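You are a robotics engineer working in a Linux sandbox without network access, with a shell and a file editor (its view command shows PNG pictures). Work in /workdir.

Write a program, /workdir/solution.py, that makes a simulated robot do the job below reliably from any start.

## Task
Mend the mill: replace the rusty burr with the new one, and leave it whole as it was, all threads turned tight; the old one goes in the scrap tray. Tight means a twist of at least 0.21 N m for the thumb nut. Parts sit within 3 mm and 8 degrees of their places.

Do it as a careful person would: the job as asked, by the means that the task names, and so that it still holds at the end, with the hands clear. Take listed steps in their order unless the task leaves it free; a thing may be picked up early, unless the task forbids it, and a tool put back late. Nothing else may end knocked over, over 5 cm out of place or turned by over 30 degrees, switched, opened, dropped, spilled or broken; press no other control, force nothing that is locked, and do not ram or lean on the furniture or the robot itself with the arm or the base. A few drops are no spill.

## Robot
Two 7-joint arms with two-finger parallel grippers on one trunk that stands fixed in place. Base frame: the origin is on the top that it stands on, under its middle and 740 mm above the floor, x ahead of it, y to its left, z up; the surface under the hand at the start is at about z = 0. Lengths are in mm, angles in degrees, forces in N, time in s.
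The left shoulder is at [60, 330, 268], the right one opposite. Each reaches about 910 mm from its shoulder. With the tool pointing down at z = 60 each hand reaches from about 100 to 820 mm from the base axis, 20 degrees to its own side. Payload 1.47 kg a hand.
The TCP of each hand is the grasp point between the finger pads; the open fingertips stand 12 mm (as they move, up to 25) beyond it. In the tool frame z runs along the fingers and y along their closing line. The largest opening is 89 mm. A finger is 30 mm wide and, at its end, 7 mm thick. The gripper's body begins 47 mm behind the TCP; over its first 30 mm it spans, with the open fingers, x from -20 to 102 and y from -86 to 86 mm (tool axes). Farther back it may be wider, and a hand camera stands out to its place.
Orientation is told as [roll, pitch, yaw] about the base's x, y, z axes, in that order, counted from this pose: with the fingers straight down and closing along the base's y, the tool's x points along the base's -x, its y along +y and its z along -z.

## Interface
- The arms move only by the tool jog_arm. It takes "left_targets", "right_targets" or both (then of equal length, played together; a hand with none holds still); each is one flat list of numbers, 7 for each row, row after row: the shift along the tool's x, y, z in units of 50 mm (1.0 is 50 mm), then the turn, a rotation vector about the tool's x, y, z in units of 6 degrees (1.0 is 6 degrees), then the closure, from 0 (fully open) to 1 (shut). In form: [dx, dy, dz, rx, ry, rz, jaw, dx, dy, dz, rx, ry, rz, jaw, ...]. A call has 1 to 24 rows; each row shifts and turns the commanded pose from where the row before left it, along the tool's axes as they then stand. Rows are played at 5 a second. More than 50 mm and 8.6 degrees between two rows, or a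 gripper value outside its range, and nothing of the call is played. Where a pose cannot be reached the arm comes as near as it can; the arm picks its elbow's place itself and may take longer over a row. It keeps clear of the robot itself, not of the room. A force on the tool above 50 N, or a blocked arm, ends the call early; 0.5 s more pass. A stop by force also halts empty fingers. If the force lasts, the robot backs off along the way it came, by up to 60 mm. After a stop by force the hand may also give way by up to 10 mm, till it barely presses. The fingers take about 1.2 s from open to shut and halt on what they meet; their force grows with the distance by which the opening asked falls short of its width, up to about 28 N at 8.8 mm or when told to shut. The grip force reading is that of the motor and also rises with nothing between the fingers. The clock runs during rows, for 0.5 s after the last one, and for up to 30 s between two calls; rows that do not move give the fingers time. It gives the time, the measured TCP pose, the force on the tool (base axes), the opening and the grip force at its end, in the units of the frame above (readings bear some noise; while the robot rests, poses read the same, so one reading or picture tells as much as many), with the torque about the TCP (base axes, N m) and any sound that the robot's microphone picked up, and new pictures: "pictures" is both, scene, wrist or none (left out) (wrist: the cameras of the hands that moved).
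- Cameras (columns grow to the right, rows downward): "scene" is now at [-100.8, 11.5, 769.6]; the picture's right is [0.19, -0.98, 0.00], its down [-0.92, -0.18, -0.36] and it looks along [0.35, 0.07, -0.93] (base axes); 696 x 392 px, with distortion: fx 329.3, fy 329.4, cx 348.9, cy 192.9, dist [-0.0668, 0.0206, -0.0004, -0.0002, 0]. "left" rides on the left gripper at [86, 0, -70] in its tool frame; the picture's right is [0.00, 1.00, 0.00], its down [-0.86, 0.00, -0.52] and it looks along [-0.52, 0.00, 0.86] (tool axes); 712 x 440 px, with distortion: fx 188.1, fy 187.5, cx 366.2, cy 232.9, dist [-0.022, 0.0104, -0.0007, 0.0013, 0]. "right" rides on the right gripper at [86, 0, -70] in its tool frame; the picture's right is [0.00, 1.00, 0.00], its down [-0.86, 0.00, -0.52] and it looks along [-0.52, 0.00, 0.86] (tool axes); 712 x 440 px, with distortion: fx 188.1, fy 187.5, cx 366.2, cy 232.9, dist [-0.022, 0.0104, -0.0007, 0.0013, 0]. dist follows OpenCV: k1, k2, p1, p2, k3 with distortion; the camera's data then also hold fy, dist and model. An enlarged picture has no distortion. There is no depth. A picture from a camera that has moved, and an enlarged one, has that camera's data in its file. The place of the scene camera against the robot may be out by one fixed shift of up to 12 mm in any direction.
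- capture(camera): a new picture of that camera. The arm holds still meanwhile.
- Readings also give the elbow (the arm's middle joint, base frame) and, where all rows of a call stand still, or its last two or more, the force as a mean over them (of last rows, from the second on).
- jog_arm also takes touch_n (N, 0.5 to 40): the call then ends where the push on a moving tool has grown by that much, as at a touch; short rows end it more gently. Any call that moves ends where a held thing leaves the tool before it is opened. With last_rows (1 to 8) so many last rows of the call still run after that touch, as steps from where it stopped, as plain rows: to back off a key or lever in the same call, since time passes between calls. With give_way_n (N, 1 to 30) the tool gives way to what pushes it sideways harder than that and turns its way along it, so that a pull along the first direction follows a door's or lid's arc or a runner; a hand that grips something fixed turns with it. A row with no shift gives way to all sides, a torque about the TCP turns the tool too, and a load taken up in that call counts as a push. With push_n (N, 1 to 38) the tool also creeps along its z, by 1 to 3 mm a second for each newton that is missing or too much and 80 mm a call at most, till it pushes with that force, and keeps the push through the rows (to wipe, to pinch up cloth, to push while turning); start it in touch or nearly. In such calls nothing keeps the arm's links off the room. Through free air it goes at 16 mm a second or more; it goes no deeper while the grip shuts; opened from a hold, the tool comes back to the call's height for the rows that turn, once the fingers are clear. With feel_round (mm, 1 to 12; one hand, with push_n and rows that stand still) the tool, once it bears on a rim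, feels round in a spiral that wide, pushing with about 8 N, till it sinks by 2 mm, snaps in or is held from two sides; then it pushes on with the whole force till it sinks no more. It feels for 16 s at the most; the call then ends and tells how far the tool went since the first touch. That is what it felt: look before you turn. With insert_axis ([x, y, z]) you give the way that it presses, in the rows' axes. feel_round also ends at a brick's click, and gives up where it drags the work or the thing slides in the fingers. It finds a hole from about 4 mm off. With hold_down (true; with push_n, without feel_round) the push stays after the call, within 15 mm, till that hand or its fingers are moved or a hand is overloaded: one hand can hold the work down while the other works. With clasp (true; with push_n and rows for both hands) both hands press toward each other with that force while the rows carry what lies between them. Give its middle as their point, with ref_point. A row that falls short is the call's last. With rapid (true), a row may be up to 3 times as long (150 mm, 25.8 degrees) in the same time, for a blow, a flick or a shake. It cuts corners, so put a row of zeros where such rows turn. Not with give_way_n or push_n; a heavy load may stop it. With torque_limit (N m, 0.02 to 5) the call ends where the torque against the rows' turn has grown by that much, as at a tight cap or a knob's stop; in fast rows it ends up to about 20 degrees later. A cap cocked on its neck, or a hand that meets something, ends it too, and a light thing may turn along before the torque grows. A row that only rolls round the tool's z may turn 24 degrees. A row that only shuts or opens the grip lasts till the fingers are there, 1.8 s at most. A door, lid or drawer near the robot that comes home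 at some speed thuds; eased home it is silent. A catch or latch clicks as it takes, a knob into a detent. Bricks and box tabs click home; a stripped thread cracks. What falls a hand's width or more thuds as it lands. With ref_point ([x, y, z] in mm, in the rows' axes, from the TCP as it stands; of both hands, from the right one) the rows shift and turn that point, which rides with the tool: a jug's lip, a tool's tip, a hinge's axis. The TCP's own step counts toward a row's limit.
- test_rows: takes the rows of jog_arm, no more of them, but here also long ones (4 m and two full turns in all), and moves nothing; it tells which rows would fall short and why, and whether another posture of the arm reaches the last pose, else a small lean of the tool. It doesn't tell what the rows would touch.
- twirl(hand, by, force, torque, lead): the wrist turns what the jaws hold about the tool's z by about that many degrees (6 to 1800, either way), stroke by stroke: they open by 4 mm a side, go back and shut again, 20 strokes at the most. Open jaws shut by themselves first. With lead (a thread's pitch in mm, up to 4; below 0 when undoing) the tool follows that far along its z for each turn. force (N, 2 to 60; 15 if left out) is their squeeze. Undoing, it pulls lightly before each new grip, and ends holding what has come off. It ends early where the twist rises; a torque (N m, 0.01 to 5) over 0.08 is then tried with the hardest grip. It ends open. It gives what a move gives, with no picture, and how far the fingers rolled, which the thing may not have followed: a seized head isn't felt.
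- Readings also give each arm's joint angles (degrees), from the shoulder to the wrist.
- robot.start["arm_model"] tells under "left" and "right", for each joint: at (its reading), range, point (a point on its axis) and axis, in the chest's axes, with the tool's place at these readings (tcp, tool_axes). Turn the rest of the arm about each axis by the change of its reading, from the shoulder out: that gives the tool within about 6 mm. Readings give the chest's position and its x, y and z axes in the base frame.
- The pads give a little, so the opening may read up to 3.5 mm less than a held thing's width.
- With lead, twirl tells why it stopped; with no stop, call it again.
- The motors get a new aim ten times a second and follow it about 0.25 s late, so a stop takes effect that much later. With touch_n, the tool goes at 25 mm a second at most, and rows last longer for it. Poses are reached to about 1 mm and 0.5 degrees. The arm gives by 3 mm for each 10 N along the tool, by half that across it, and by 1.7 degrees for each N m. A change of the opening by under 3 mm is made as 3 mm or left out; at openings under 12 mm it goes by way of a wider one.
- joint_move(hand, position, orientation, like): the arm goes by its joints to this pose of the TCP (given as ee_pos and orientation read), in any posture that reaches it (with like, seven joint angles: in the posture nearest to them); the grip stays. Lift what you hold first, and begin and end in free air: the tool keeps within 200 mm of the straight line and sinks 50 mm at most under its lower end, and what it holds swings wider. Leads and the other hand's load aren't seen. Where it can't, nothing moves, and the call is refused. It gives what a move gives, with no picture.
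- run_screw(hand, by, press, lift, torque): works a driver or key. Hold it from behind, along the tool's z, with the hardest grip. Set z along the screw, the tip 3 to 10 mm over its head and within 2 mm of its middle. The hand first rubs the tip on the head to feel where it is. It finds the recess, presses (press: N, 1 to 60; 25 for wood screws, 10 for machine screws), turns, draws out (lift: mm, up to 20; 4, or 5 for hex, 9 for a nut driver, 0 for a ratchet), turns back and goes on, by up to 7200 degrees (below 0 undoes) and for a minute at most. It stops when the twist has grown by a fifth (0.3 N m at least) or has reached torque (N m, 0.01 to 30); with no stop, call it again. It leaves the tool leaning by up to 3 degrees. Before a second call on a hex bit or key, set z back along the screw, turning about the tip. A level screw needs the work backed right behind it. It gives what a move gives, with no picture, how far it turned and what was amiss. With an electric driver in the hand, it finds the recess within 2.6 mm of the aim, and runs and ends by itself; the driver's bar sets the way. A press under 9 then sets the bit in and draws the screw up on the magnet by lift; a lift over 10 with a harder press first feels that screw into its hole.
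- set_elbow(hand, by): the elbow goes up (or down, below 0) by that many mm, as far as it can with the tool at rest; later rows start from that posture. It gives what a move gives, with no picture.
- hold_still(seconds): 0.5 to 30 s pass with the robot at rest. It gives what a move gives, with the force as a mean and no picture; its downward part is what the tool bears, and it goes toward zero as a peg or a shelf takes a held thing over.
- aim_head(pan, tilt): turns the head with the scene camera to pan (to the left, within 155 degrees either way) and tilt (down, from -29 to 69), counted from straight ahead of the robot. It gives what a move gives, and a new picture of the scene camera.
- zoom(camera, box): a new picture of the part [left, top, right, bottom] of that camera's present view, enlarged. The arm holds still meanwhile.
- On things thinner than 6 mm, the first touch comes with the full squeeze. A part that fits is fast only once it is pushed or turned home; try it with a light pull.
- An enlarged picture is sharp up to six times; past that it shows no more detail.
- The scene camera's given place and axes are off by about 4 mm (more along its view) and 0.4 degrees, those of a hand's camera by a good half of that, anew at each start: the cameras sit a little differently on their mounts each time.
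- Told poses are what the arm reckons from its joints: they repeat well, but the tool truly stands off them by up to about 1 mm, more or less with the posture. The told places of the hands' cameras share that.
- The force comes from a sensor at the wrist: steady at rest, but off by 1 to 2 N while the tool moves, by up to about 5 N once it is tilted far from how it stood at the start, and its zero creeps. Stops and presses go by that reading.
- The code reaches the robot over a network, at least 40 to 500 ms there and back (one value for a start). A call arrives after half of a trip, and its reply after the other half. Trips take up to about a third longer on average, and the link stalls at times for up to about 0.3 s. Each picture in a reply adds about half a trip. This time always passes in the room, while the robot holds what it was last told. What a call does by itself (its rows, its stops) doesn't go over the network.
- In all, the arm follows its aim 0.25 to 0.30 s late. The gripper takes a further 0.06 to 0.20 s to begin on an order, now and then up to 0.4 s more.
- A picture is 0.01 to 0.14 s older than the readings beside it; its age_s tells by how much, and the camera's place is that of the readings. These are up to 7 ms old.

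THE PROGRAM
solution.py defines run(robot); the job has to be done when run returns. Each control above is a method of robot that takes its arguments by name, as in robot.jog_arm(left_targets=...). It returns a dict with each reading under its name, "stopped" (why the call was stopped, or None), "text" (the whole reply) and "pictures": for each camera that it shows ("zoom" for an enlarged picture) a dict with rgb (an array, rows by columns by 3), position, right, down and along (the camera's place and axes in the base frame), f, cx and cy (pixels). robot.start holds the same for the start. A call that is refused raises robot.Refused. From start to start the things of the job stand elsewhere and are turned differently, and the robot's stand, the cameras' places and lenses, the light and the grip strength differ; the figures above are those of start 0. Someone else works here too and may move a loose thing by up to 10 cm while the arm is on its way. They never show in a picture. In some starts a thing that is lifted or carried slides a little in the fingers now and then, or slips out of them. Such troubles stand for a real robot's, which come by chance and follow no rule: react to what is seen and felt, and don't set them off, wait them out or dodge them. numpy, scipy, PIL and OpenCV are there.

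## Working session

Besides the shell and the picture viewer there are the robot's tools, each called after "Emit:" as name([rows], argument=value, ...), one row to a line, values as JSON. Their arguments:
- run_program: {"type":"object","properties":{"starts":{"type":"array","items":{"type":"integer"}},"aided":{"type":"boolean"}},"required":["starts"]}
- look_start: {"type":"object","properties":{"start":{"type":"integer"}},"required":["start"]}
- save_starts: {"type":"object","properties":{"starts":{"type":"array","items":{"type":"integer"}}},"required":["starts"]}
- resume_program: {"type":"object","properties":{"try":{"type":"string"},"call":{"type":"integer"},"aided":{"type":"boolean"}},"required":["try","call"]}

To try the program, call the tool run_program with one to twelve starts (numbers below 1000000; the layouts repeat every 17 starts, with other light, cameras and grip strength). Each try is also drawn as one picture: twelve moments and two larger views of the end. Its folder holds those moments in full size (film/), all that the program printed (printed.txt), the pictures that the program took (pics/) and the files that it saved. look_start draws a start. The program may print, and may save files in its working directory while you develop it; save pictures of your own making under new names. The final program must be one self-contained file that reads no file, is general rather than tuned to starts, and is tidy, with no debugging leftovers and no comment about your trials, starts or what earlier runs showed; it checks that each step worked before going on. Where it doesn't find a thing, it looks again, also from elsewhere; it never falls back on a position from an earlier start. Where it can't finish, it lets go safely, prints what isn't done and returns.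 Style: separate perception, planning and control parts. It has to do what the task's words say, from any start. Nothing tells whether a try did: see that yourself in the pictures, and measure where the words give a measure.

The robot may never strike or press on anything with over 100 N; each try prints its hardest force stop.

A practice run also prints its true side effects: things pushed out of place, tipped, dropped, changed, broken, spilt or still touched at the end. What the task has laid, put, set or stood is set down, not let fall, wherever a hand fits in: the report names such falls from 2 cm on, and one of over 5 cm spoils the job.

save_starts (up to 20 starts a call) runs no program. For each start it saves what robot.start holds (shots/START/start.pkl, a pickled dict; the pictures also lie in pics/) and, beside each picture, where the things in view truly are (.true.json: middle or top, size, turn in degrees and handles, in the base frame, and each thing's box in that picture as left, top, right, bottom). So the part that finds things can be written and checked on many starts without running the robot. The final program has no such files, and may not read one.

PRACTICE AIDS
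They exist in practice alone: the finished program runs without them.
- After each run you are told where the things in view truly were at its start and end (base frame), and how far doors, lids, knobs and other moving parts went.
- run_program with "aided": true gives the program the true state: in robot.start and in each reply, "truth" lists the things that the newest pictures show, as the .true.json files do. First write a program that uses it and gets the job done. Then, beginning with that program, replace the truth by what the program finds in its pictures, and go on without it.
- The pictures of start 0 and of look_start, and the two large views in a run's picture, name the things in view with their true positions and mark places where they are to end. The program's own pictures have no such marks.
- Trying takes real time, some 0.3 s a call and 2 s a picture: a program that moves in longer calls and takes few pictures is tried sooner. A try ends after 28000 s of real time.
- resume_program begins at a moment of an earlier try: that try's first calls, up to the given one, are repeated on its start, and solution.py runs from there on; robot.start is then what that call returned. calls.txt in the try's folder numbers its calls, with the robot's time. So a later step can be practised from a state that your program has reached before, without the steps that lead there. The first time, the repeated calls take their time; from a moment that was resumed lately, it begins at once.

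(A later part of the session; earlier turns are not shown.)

```bash
cd /workdir; wc -l src/*; cat src/a_head.py src/b_drawing.py
```

```text
   53 src/a_head.py
  140 src/b_drawing.py
  384 src/c_perception.py
  313 src/d_planning.py
  167 src/e_control.py
  582 src/f_job.py
 1639 total
"""Mends the hand mill: takes it apart, scraps the rusty burr, fits the new one and rebuilds the mill.

Lengths are in mm, angles in degrees, forces in N and torques in N m. The file has five parts: the
drawing of the mill, perception, planning, control, and the job that uses them.
"""
from collections import Counter
from dataclasses import dataclass, field
from functools import cache, cached_property, partial

import cv2
import numpy as np
from scipy import ndimage
from scipy.optimize import least_squares
from scipy.spatial.transform import Rotation

HANDS = ("left", "right")
FINGERS_DOWN = np.diag([-1.0, 1.0, -1.0])


class Setback(Exception):
    """A step did not work out; it may be tried again after a fresh look."""


def wrap(angle, period=360.0):
    return (angle + period / 2) % period - period / 2


def unit(angle):
    return np.array([np.cos(np.radians(angle)), np.sin(np.radians(angle))])


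def bearing(vector):
    return float(np.degrees(np.arctan2(vector[1], vector[0])))


def distance(a, b):
    return float(np.linalg.norm(np.asarray(a)[:2] - np.asarray(b)[:2]))


def at_height(places, z):
    places = np.asarray(places, float)[..., :2]
    return np.concatenate([places, np.full((*places.shape[:-1], 1), z, float)], axis=-1)


def turned(yaw, pitch=0.0, roll=0.0):
    return Rotation.from_euler("xyz", [roll, pitch, yaw], degrees=True).as_matrix()


def tool_axes(yaw, pitch=0.0):
    """The tool's axes at a yaw; a pitch raises the side of the hand that carries the camera."""
    return turned(yaw, pitch) @ FINGERS_DOWN


# ----------------------------------------------------------------------------------------------------
# The drawing of the mill. Each part has its origin at its foot, on the spindle's axis, with x along
# the crank. An outline has one row per edge point: place, tangent, and the outward normal of the wall
# that has to face the camera for the point to show (zeros where it shows from all round).
# ----------------------------------------------------------------------------------------------------

def arc(radius, z, start=0.0, end=360.0, foot=False):
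    count = int(np.clip(np.radians(end - start) * radius / 0.8, 2, 100))
    out = unit(start + (np.arange(count) + 0.5) * (end - start) / count).T
    flat = np.zeros((count, 1))
    return np.hstack([radius * out, flat + z, -out[:, 1:], out[:, :1], flat, out * foot, flat])


def edge(a, b, z, out=(0.0, 0.0)):
    a, b = np.array(a, float), np.array(b, float)
    length = np.linalg.norm(b - a)
    count = int(np.clip(length / 0.9, 2, 36))
    shares = (np.arange(count) + 0.5) / count
    return np.array([[*(a + s * (b - a)), z, *((b - a) / length), 0, *out, 0] for s in shares])


def wall(a, b, low, high):
    """The silhouette of a wall that faces right on the way from a to b: its foot from the front, else its top."""
    out = unit(bearing(np.subtract(b, a)) - 90)
    return np.vstack([edge(a, b, low, out), edge(a, b, high, -out)])


def block(half, low, high):
    corners = [half * np.sqrt(2) * unit(45 + 90 * k) for k in range(5)]
    return np.vstack([wall(a, b, low, high) for a, b in zip(corners, corners[1:])])


def bar(start, end, half, low, high):
    return np.vstack([wall((start, -half), (end, -half), low, high), wall((end, half), (start, half), low, high)])


def rectangle(x, y, z, corner=10):
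    return np.vstack([edge((corner - x, side * y), (x - corner, side * y), z) for side in (-1, 1)]
                     + [edge((side * x, corner - y), (side * x, y - corner), z) for side in (-1, 1)])


def teeth(z, foot=False):
    rows = []
    for a in range(0, 360, 30):
        rows += [arc(19.0, z, a - 14, a - 1, foot), arc(17.2, z, a + 3.5, a + 11.5, foot)]
        if not foot:
            rows += [edge(19.0 * unit(a), 17.2 * unit(a + 3), z), edge(17.2 * unit(a + 12), 19.0 * unit(a + 15), z)]
    return np.vstack(rows)


def raised(outline, z):
    return outline + np.array([0, 0, z, 0, 0, 0, 0, 0, 0])


@dataclass(frozen=True, eq=False)
class Kind:
    name: str
    colour: str         # of the top face
    seat: float         # height of the foot in the whole mill
    top: float          # height of the top face at the bore
    width: float        # between the fingers
    tips: float         # height of the fingertips in the grip
    period: float       # turn after which the part looks the same; 0 for a round one
    discs: tuple        # (x, radius, height) of upright discs that cover it
    face: tuple         # radius and height of a ring on its top face, whose colour tells it from others
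    outline: np.ndarray


BORE = 5.5
BURR_OUTLINE = np.vstack([arc(11.0, 40), arc(BORE, 40)])
HOPPER_RIM = np.vstack([arc(49.95, 44), arc(46.85, 44)])
CRANK_ARM = bar(16, 74, 6.8, 1, 4.9)

NUT = Kind("thumb nut", "brass", 110, 16, 28.4, 5, 0, ((0, 14.5, 16),), (9, 16),
           np.vstack([arc(14.4, 16), arc(3.2, 16), arc(14.4, 5, foot=True)]))
CRANK = Kind("crank", "black", 101, 9, 22, 2, 360, ((0, 16, 9), (26, 10, 9), (44, 10, 9), (62, 10, 9), (88, 14, 41)),
             (8, 9), np.vstack([block(11, 0, 9), CRANK_ARM]))
COLLAR = Kind("notched collar", "black", 91, 10, 38, 2, 30, ((0, 19, 10),), (11, 10),
              np.vstack([arc(BORE, 10), teeth(10), teeth(0, foot=True)]))
HOPPER = Kind("hopper", "brass", 44, 47, 22, 38, 180, ((0, 50, 47),), (48.4, 44),
              np.vstack([HOPPER_RIM, arc(BORE, 47), bar(14, 44, 7.3, 39.6, 42.5), bar(-44, -14, 7.3, 39.6, 42.5)]))
BUSH = Kind("bush", "brass", 66, 15, 18.8, 2, 0, ((0, 9.4, 15),), (7.5, 15),
            np.vstack([arc(9.4, 15), arc(BORE, 15), arc(9.4, 0, foot=True)]))
OLD_BURR = Kind("rusty burr", "rust", 26, 40, 22, 29, 0, ((0, 25.5, 40),), (8.2, 40), BURR_OUTLINE)
NEW_BURR = Kind("new burr", "steel", 26, 40, 22, 29, 0, ((0, 25.5, 40),), (8.2, 40), BURR_OUTLINE)


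def drum(*rings, x=0.0):
    """The corners of a convex solid of revolution, from its rings' radii and heights."""
    return np.vstack([at_height(radius * unit(np.arange(0, 360, 20)).T + (x, 0), z) for radius, z in rings])


def box(xs, ys, zs):
    return np.array([(x, y, z) for x in xs for y in ys for z in zs], float)


class Lie:
    """A way in which a part may lie after a fall.

    The origin is on the table under the part's middle (the crank's: under its knob). On its side, its top points along -x.
    The two holds are where the fingers grip it, closing along y and along x: x, y and the width between them.
    """

    def __init__(self, solids, axes, period, holds):
        solids = [solid @ axes.T for solid in solids]
        corners = np.vstack(solids)
        origin = (corners[:, 0].min() + corners[:, 0].max()) / 2, solids[0][:, 1].mean(), corners[:, 2].min()
        self.solids, self.period, self.holds = [solid - origin for solid in solids], period, holds
        self.tipped = axes[2, 2] < 0.5
        self.radius = np.linalg.norm((corners - origin)[:, :2], axis=1).max()
        self.discs = ((0, self.radius, np.ptp(corners[:, 2])),)


ON_ITS_SIDE, UPSIDE_DOWN, PROPPED_UP = turned(0, -90), turned(0, 180), turned(0)
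NUT_SOLIDS = [drum((14.4, 5), (14.4, 16)), drum((7.5, 0), (7.5, 5))]
COLLAR_SOLIDS = [drum((18.5, 0), (18.5, 10))]
BUSH_SOLIDS = [drum((9.4, 0), (9.4, 15))]
CRANK_SOLIDS = [drum((7.5, 15), (12, 24), (12, 35), (6, 41), x=88), drum((6, 5), (7.5, 15), x=88),
                box((11, 97), (-6.8, 6.8), (0.5, 5)), box((-11, 11), (-11, 11), (0, 9))]
OVERTURNED = {NUT: Lie(NUT_SOLIDS, UPSIDE_DOWN, 0, [(-1, 0, 28.4), (0, 0, 28.4)]),
              COLLAR: Lie(COLLAR_SOLIDS, UPSIDE_DOWN, 0, [(1, 0, 38), (0, 0, 38)]),
              BUSH: Lie(BUSH_SOLIDS, UPSIDE_DOWN, 0, [(-6, 0, 18.8), (0, 0, 18.8)])}
LIES = {NUT: [Lie(NUT_SOLIDS, ON_ITS_SIDE, 360, [(-9, 0, 28.4), (0, 0, 16)]), OVERTURNED[NUT]],
        CRANK: [Lie(CRANK_SOLIDS, turned(0, -82) @ turned(90 * side), 360, [(-9, 0, 24), (17, -40 * side, 5.5)])
                for side in (-1, 1)],
        COLLAR: [Lie(COLLAR_SOLIDS, ON_ITS_SIDE, 180, [(-11, 0, 38), (0, 0, 10)]),
                 Lie(COLLAR_SOLIDS, PROPPED_UP, 0, [(0, 0, 38), (0, 0, 38)])],
        BUSH: [Lie(BUSH_SOLIDS, ON_ITS_SIDE, 180, [(-9, 0, 18.8), (0, 0, 15)])]}
OVERTURNED_NUT_OUTLINE = np.vstack([arc(14.4, 11), arc(7.5, 16), arc(4, 16), arc(14.4, 0, foot=True)])

MILL_OUTLINE = np.vstack([raised(HOPPER_RIM, HOPPER.seat), raised(arc(14.4, 16), NUT.seat)])
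MILL_RADIUS = 62        # foot and spout
STUD_TOP = 123
THREAD_PITCH = 1.0
THREAD_TURNS = 6
TRAY_SIZE, TRAY_FLOOR, TRAY_HEIGHT = (130, 100), 4, 26
TRAY_OUTLINE = rectangle(65, 50, TRAY_HEIGHT)
TRAY_RIM = rectangle(63, 48, TRAY_HEIGHT)
```

```bash
cd /workdir; cat src/c_perception.py
```

```text
# ----------------------------------------------------------------------------------------------------
# Perception
# ----------------------------------------------------------------------------------------------------

class Grid:
    """Square cells in a level plane; the first index runs along x."""

    def __init__(self, low, high, step):
        self.low, self.step = np.asarray(low, float), step
        self.shape = tuple(int(n) + 1 for n in (np.asarray(high) - self.low) / step)

    def place(self, cell):
        return self.low + self.step * np.asarray(cell, float)

    def points(self, z):
        return at_height(self.place(np.moveaxis(np.indices(self.shape), 0, -1)), z)

    def lookup(self, values, places):
        cells = np.rint((np.asarray(places)[..., :2] - self.low) / self.step).astype(int)
        cells = np.clip(cells, 0, np.array(self.shape) - 1)
        return values[cells[..., 0], cells[..., 1]]


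TABLE = Grid((-150, -750), (850, 750), 5)
WORK_AREA = Grid((20, -560), (600, 560), 20)


class Camera:
    def __init__(self, picture):
        self.eye = np.array(picture["position"], float)
        self.axes = np.array([picture[key] for key in ("right", "down", "along")], float)
        self.focal = np.array([picture["f"], picture.get("fy") or picture["f"]], float)
        self.centre = np.array([picture["cx"], picture["cy"]], float)
        self.dist = picture.get("dist")
        self.size = np.array(np.shape(picture["rgb"])[1::-1])

    def project(self, points):
        local = (np.asarray(points, float) - self.eye) @ self.axes.T
        flat = np.clip(local[..., :2] / np.maximum(local[..., 2:], 1e-3), -4, 4)
        if self.dist is not None:
            k1, k2, p1, p2, k3 = self.dist
            x, y = flat[..., 0], flat[..., 1]
            r2 = x * x + y * y
            gain = 1 + r2 * (k1 + r2 * (k2 + r2 * k3))
            flat = np.stack([x * gain + 2 * p1 * x * y + p2 * (r2 + 2 * x * x),
                             y * gain + 2 * p2 * x * y + p1 * (r2 + 2 * y * y)], -1)
        return flat * self.focal + self.centre

    def shows(self, pixels, border=4):
        return np.all((pixels > border) & (pixels < self.size - 1 - border), axis=-1)

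    def pixels_per_mm(self, point):
        return float(self.focal[0] / max((np.asarray(point) - self.eye) @ self.axes[2], 1.0))

    def extent(self):
        """The middle and half-sides of the part of the work area that is in view."""
        points = WORK_AREA.points(0).reshape(-1, 3)
        points = points[self.shows(self.project(points))]
        low, high = (points.min(0), points.max(0)) if len(points) else (np.zeros(3), np.zeros(3))
        return (low + high) / 2, (high - low)[:2] / 2 + WORK_AREA.step

    def box_round(self, point, radius):
        """The part of the picture, in its own proportions, that shows a ball round a point."""
        half = self.size * np.clip(radius * self.pixels_per_mm(point) / self.size[1], 1 / 12, 0.5)
        middle = np.clip(self.project(point), half, self.size - half)
        return [int(round(v)) for v in (*(middle - half), *(middle + half))]


class View(Camera):
    """A picture with the camera that took it."""

    def __init__(self, picture):
        super().__init__(picture)
        self.rgb = np.asarray(picture["rgb"], np.float32)[..., :3]

    def sample(self, image, pixels):
        pixels = np.asarray(pixels, np.float32)
        return cv2.remap(image, pixels, None, cv2.INTER_LINEAR, borderMode=cv2.BORDER_REPLICATE)

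    def colours(self, points):
        """Brightness, warmth (red over blue) and redness (red over green) at these points, as logarithms."""
        pixels = self.project(points)
        rgb = self.sample(cv2.GaussianBlur(self.rgb, (0, 0), 1.0), pixels if pixels.ndim == 3 else pixels[None])
        r, g, b = np.moveaxis(np.log(rgb + 4), -1, 0)
        return np.stack([g, r - b, r - g], -1).reshape(np.shape(points)), self.shows(pixels)

    @cached_property
    def table_colour(self):
        """The commonest colour of the work area, which is that of the bare table under this light."""
        colours, shown = self.colours(Grid((90, -450), (420, 450), 6).points(0))
        if shown.sum() < 50:
            colours, shown = self.colours(Grid(self.eye[:2] - 300, self.eye[:2] + 300, 6).points(0))
        colours = colours[shown]
        beige = (colours[:, 0] > np.log(60)) & (colours[:, 1] > 0.12) & (colours[:, 1] < 0.8) & (colours[:, 2] > -0.08)
        return np.median(colours[beige] if beige.any() else colours, axis=0)

    def has(self, name, points):
        """Tells which of these points show in a colour."""
        colours, shown = self.colours(points)
        return colour_matches(name, colours - self.table_colour) & shown

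    def share_in(self, name, points):
        return float(self.has(name, points).mean())

    def likeness(self, kind, points):
        """Grades from 0 to 1 how much these points look like a part, rather than like the table or a shadow on it."""
        colours, shown = self.colours(points)
        light, warmth, redness = np.moveaxis(colours - self.table_colour, -1, 0)
        grade = (warmth - redness - 0.15) / 0.2 if kind.colour == "brass" else (-light - 0.9) / 0.7
        if kind is CRANK:
            grade = np.maximum(grade, (redness - 0.08) / 0.12)
        return (np.clip(grade, 0, 1) * shown).astype(np.float32)


def colour_matches(name, colour):
    """Tells whether a colour, counted from that of the table, is the one named."""
    light, warmth, redness = np.moveaxis(colour, -1, 0)
    return {"table": (light > -0.75) & (np.abs(warmth - 0.03) < 0.15) & (np.abs(redness - 0.25 * warmth) < 0.045),
            "brass": (light > -1.3) & (warmth > 0.1) & (redness < 0.45),
            "black": (light < -0.6) & (warmth < 0.25) & (redness < 0.2),
            "steel": (light > -0.9) & (warmth < -0.08) & (redness < 0.06),
            "rust": (light < -0.2) & (redness > 0.1),
            "red": (redness > 0.28) & (warmth - redness < 0.12)}[name]


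@dataclass
class Sighting:
    foot: np.ndarray
    yaw: float
    pitch: float = 0.0
    support: float = 0.0    # how much of the outline or silhouette the picture bears out
    lie: Lie = None         # how it lies, if it has fallen over

    def place(self, outline):
        """The outline's points, tangents and wall normals in the base frame."""
        axes = turned(self.yaw, self.pitch)
        return outline[:, :3] @ axes.T + self.foot, outline[:, 3:6] @ axes.T, outline[:, 6:] @ axes.T


def better(*sightings):
    return max(filter(None, sightings), key=lambda sighting: sighting.support, default=None)


def facing(view, points, walls):
    return np.sum((view.eye - points) * walls, axis=1) >= 0


def edge_directions(view, image, grid, z):
    """The edges in a level plane, as the cosine and sine of twice their normal's angle, faded where weak."""
    pixels = view.project(grid.points(z))
    plane = view.sample(image, pixels)
    dx, dy = (cv2.Sobel(plane, cv2.CV_32F, *order, scale=1 / 8) for order in ((0, 1), (1, 0)))
    weight = view.shows(pixels) / ((dx * dx + dy * dy).sum(-1) + 0.002)
    return [(part.sum(-1) * weight).astype(np.float32) for part in (dx * dx - dy * dy, 2 * dx * dy)]


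class Scan:
    """Slides a template over a level plane within a span of a point, and keeps the best score and yaw for each place."""

    def __init__(self, centre, span, radius, step):
        self.z, self.border = centre[2], int(radius / step) + 2
        margin = self.border * step
        self.grid = Grid(centre[:2] - span - margin, centre[:2] + span + margin, step)
        self.template = Grid(centre[:2] - margin, centre[:2] + margin + step / 2, step)
        self.scores, self.yaws = np.full(self.grid.shape, -1.0), np.zeros(self.grid.shape)

    def add(self, yaw, layers):
        scores = sum(cv2.filter2D(plane, -1, template, borderType=cv2.BORDER_CONSTANT) for plane, template in layers)
        self.yaws[scores > self.scores] = yaw
        self.scores = np.maximum(self.scores, scores)

    def peaks(self, count):
        inner = self.scores[self.border:-self.border, self.border:-self.border]
        cells = np.argwhere((inner == ndimage.maximum_filter(inner, 7)) & (inner > 0.2)) + self.border
        cells = sorted(map(tuple, cells), key=lambda cell: -self.scores[cell])[:count]
        return [Sighting(at_height(self.grid.place(cell), self.z), self.yaws[cell], support=self.scores[cell]) for cell in cells]


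def likely_places(view, outline, centre, span, yaws, step, count):
    """The places within a span of a point, at its height, where an outline matches the picture best."""
    scan = Scan(centre, span, np.linalg.norm(outline[:, :2], axis=1).max(), step)
    image = cv2.GaussianBlur(np.log(view.rgb + 15), (0, 0), max(0.6, 0.6 * step * view.pixels_per_mm(centre)))
    planes = {z: edge_directions(view, image, scan.grid, centre[2] + z) for z in np.unique(outline[:, 2])}
    for yaw in yaws:
        points, tangents, walls = Sighting(np.zeros(3), yaw).place(outline)
        shown = facing(view, points + centre, walls)
        cells = np.rint(points[:, :2] / step).astype(int) + scan.border
        twice_normal = (tangents[:, 1] ** 2 - tangents[:, 0] ** 2, -2 * tangents[:, 0] * tangents[:, 1])
        layers = []
        for z, plane in planes.items():
            used = shown & (outline[:, 2] == z)
            for directions, wanted in zip(plane, twice_normal):
                template = np.zeros(scan.template.shape, np.float32)
                np.add.at(template, tuple(cells[used].T), wanted[used] / shown.sum())
                layers.append((directions, template))
        scan.add(yaw, layers)
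    return scan.peaks(count)


def nearest_edges(view, points, tangents, reach):
    """Looks across an outline for the strongest edge within reach (in pixels) of each of its points."""
    pixels = view.project(points)
    along = view.project(points + 0.1 * tangents) - pixels
    along /= np.linalg.norm(along, axis=1, keepdims=True) + 1e-9
    across = along[:, ::-1] * [-1, 1]
    steps = np.arange(-reach - 2, reach + 2.1, 0.5)
    line = pixels[:, None] + steps[:, None] * across[:, None]
    profile = np.mean([view.sample(view.rgb, line + k * along[:, None]) for k in (-1.5, -0.5, 0.5, 1.5)], axis=0)
    slope = 2 * np.linalg.norm(ndimage.gaussian_filter1d(profile, 1.8, axis=1, order=1), axis=2)
    contrast = slope / (profile.mean(2) + 25)
    pick = 4 + np.argmax((contrast * np.exp(-0.5 * (steps / reach) ** 2))[:, 4:-4], axis=1)
    rows = np.arange(len(points))
    pick += np.argmax([slope[rows, pick + k] for k in range(-3, 4)], axis=0) - 3
    before, peak, after = (slope[rows, pick + k] for k in (-1, 0, 1))
    offset = steps[pick] + 0.25 * (before - after) / np.minimum(before - 2 * peak + after, -1e-6)
    found = (peak >= before) & (peak >= after) & (contrast[rows, pick] > 0.035) & view.shows(pixels)
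    return pixels + np.where(found, offset, 0)[:, None] * across, across, found


def fit_outline(view, outline, guess, free="xy", reach=2.0):
    """Moves an outline onto the edges in a picture. Free are those named of x, y, z, turn (t) and pitch (p)."""
    scale = view.pixels_per_mm(guess.foot + outline[:, :3].mean(0))
    state = np.array([*guess.foot, guess.yaw, guess.pitch], float)
    chosen = [i for i, name in enumerate("xyztp") if name in free]

    def sighting(values):
        full = state.copy()
        full[chosen] = values
        return Sighting(full[:3], *full[3:])

    result = guess
    for window in (reach, reach, reach / 2, 0.6, 0.6):
        points, tangents, walls = result.place(outline)
        shown = facing(view, points, walls)
        edges, across, found = nearest_edges(view, points, tangents, max(window * scale, 2.0))
        found &= shown
        if found.sum() < 12:
            return Sighting(guess.foot, guess.yaw, guess.pitch)

        def misses(values):
            return np.sum((view.project(sighting(values).place(outline)[0]) - edges) * across, axis=1)[found]

        fit = least_squares(misses, state[chosen], loss="cauchy", f_scale=max(window * scale / 4, 0.4))
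        state[chosen] = fit.x
        result = sighting(fit.x)
    result.support = float(np.sum(np.abs(fit.fun) < max(0.35 * scale, 0.6)) / shown.sum())
    return result


def has_colour(view, kind, sighting):
    """Checks the top face all round the bore."""
    return view.share_in(kind.colour, sighting.place(arc(*kind.face))[0]) > 0.45


def is_overturned(view, kind, sighting):
    """The nut has nearly the same outline either way up."""
    return kind is NUT and fit_outline(view, OVERTURNED_NUT_OUTLINE, sighting, reach=3.0).support > sighting.support


def find_part(view, kind, centre, span, yaw=None):
    """Finds a part that stands upright within a span of a point, at that point's height."""
    step = 1.2 if kind in (CRANK, HOPPER) else 0.7
    if not kind.period:
        yaws = [0.0]
    elif yaw is None or kind is COLLAR:
        yaws = np.arange(0, kind.period, 8 if kind is HOPPER else 5)
    else:
        yaws = yaw + np.arange(-6, 7, 3)
    guesses = likely_places(view, kind.outline, centre, span, yaws, step, count=6)
    fits = [fit_outline(view, kind.outline, guess, "xyt" if kind.period else "xy") for guess in guesses]
    return better(*(fit for fit in fits if fit.support > 0.55 and has_colour(view, kind, fit)
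                    and not is_overturned(view, kind, fit)))


def silhouette(view, lie, foot, yaw, grid, z):
    """The cells of a grid at a height that lie in line with a fallen part."""
    mask = np.zeros(grid.shape, np.uint8)
    for solid in lie.solids:
        rays = solid @ turned(yaw).T + foot - view.eye
        places = view.eye[:2] + rays[:, :2] * (z - view.eye[2]) / rays[:, 2:]
        sixteenths = np.rint(16 * (places - grid.low) / grid.step)[:, ::-1].astype(np.int32)
        cv2.fillConvexPoly(mask, cv2.convexHull(sixteenths), 1, shift=4)
    return mask.astype(np.float32)


def covered_places(view, kind, lie, centre, span, yaws, step, count):
    """The places within a span of a point where a fallen part's silhouette is filled with its colours, and not its fringe."""
    scan, z = Scan(centre, span, lie.radius + 15, step), centre[2] + 12
    likeness = view.likeness(kind, scan.grid.points(z))
    for yaw in yaws:
        inside = silhouette(view, lie, centre, yaw, scan.template, z)
        fringe = cv2.dilate(inside, np.ones((3, 3)), iterations=round(2.5 / step)) - inside
        scan.add(yaw, [(likeness, inside / inside.sum() - fringe / fringe.sum())])
    return scan.peaks(count)


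def find_fallen(view, kind, centre, span):
    """Finds all places within a span of a point where a part seems to lie as it fell."""
    found = []
    for lie in LIES.get(kind, ()):
        yaws, turns = (np.arange(0, lie.period, 6), np.arange(-10, 11, 2)) if lie.period else ([0], np.zeros(1))
        for guess in covered_places(view, kind, lie, centre, span, yaws, 1.2 + 0.6 * (kind is CRANK), count=4):
            for fit in covered_places(view, kind, lie, guess.foot, 5, guess.yaw + turns, 0.6, count=1):
                fit.lie = lie
                found.append(fit)
    return [fit for fit in found if fit.support > 0.55]


def find_on_spindle(view, kind, axis, yaw, heights):
    """Measures how high a part sits on the spindle and how it is turned, from guesses at these heights."""
    free, pitch = {CRANK: ("ztp", 8)}.get(kind, ("zt" if kind.period else "z", 0))
    fits = [fit_outline(view, kind.outline, Sighting(at_height(axis, z), yaw + turn, pitch), free)
            for z in heights for turn in ((-8, 0, 8) if kind.period else (0,))]
    return better(*(fit for fit in fits if fit.support > 0.4 and has_colour(view, kind, fit)))


def find_mill(view, centre, span):
    """Finds the whole mill by the hopper's rim and the nut. Its height is left free, as the camera's may be off."""
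    guesses = likely_places(view, MILL_OUTLINE, at_height(centre, 0), span, [0.0], 1.2, count=5)
    fits = [fit_outline(view, MILL_OUTLINE, guess, "xyz") for guess in guesses]
    return better(*(fit for fit in fits if fit.support > 0.45 and abs(fit.foot[2]) < 40
                    and has_colour(view, NUT, Sighting(fit.foot + (0, 0, NUT.seat), 0))))


def find_tray(view, centre, span):
    """Finds the tray by its red rim."""
    guesses = likely_places(view, TRAY_OUTLINE, at_height(centre, 0), span, np.arange(0, 180, 3), 1.6, count=6)
    return better(*(guess for guess in guesses if guess.support > 0.5 and view.share_in("red", guess.place(TRAY_RIM)[0]) > 0.5))


def bridge_heading(view, foot, guess):
    """Measures which way the hopper's black bridge lies across its brass bowl; None where that is not plain."""
    headings = guess + np.arange(-25, 25.1, 0.5)
    along = np.concatenate([np.arange(-45, -19), np.arange(20, 46)])
    warmth = []
    for half in (5.8, 8.8):
        local = np.array([(x, side * half, 42) for x in along for side in (-1, 1)])
        warmth.append(view.colours(np.array([foot + local @ turned(heading).T for heading in headings]))[0][..., 1])
    contrast = ndimage.gaussian_filter1d(np.clip(warmth[1] - warmth[0], -0.5, 0.5).mean(1), 2)
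    note("bridge", contrast.max())
    return float(headings[np.argmax(contrast)]) if contrast.max() > 0.12 else None


def seated_heading(view, kind, foot, guess):
    if kind is HOPPER:
        return bridge_heading(view, foot, guess)
    found = find_on_spindle(view, kind, foot, guess, [foot[2]])
    return found and found.yaw


def crank_heading(views, axis, guess=None):
    """Measures which way the crank points on the mill. Its black arm and wooden knob give the first guess."""
    hub = at_height(axis, CRANK.seat)
    if guess is None:
        votes = np.zeros(100)
        for view in views:
            for name, radius, z in (("black", 58, 4), ("black", 68, 4), ("rust", 90, 30), ("rust", 90, 36)):
                votes += view.has(name, hub + at_height(radius * unit(3.6 * np.arange(100)).T, z))
        guess = 3.6 * np.argmax(ndimage.uniform_filter1d(votes, 3, mode="wrap"))
    headings = []
    for view in views:
        fits = [fit_outline(view, CRANK_ARM, Sighting(hub, guess + turn), "t") for turn in np.arange(-9, 10, 3)]
        best = max(fits, key=lambda fit: fit.support)
        if best.support > 0.35:
            headings.append(best.yaw)
    return float(np.median(headings)) if headings else None


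def calibrate(places, tool_frames):
    """Solves for the spindle's place and the camera's shift on its mount, from where it was seen at several yaws."""
    system = np.vstack([np.hstack([np.eye(3)[:, :2], -axes]) for axes in tool_frames] + [0.02 * np.eye(5)[2:]])
    seen = np.hstack([*places, np.zeros(3)])
    solution = np.linalg.lstsq(system, seen, rcond=None)[0]
    return at_height(solution, 0), solution[2:], float(np.abs(system @ solution - seen).max())


@cache
def bare_table(view):
    """The cells of the table that a picture shows to be bare."""
    bare = ndimage.binary_opening(view.has("table", TABLE.points(0)), np.ones((3, 3)))
    labels, _ = ndimage.label(bare)
    return bare & (np.bincount(labels.ravel())[labels] > 500)
```

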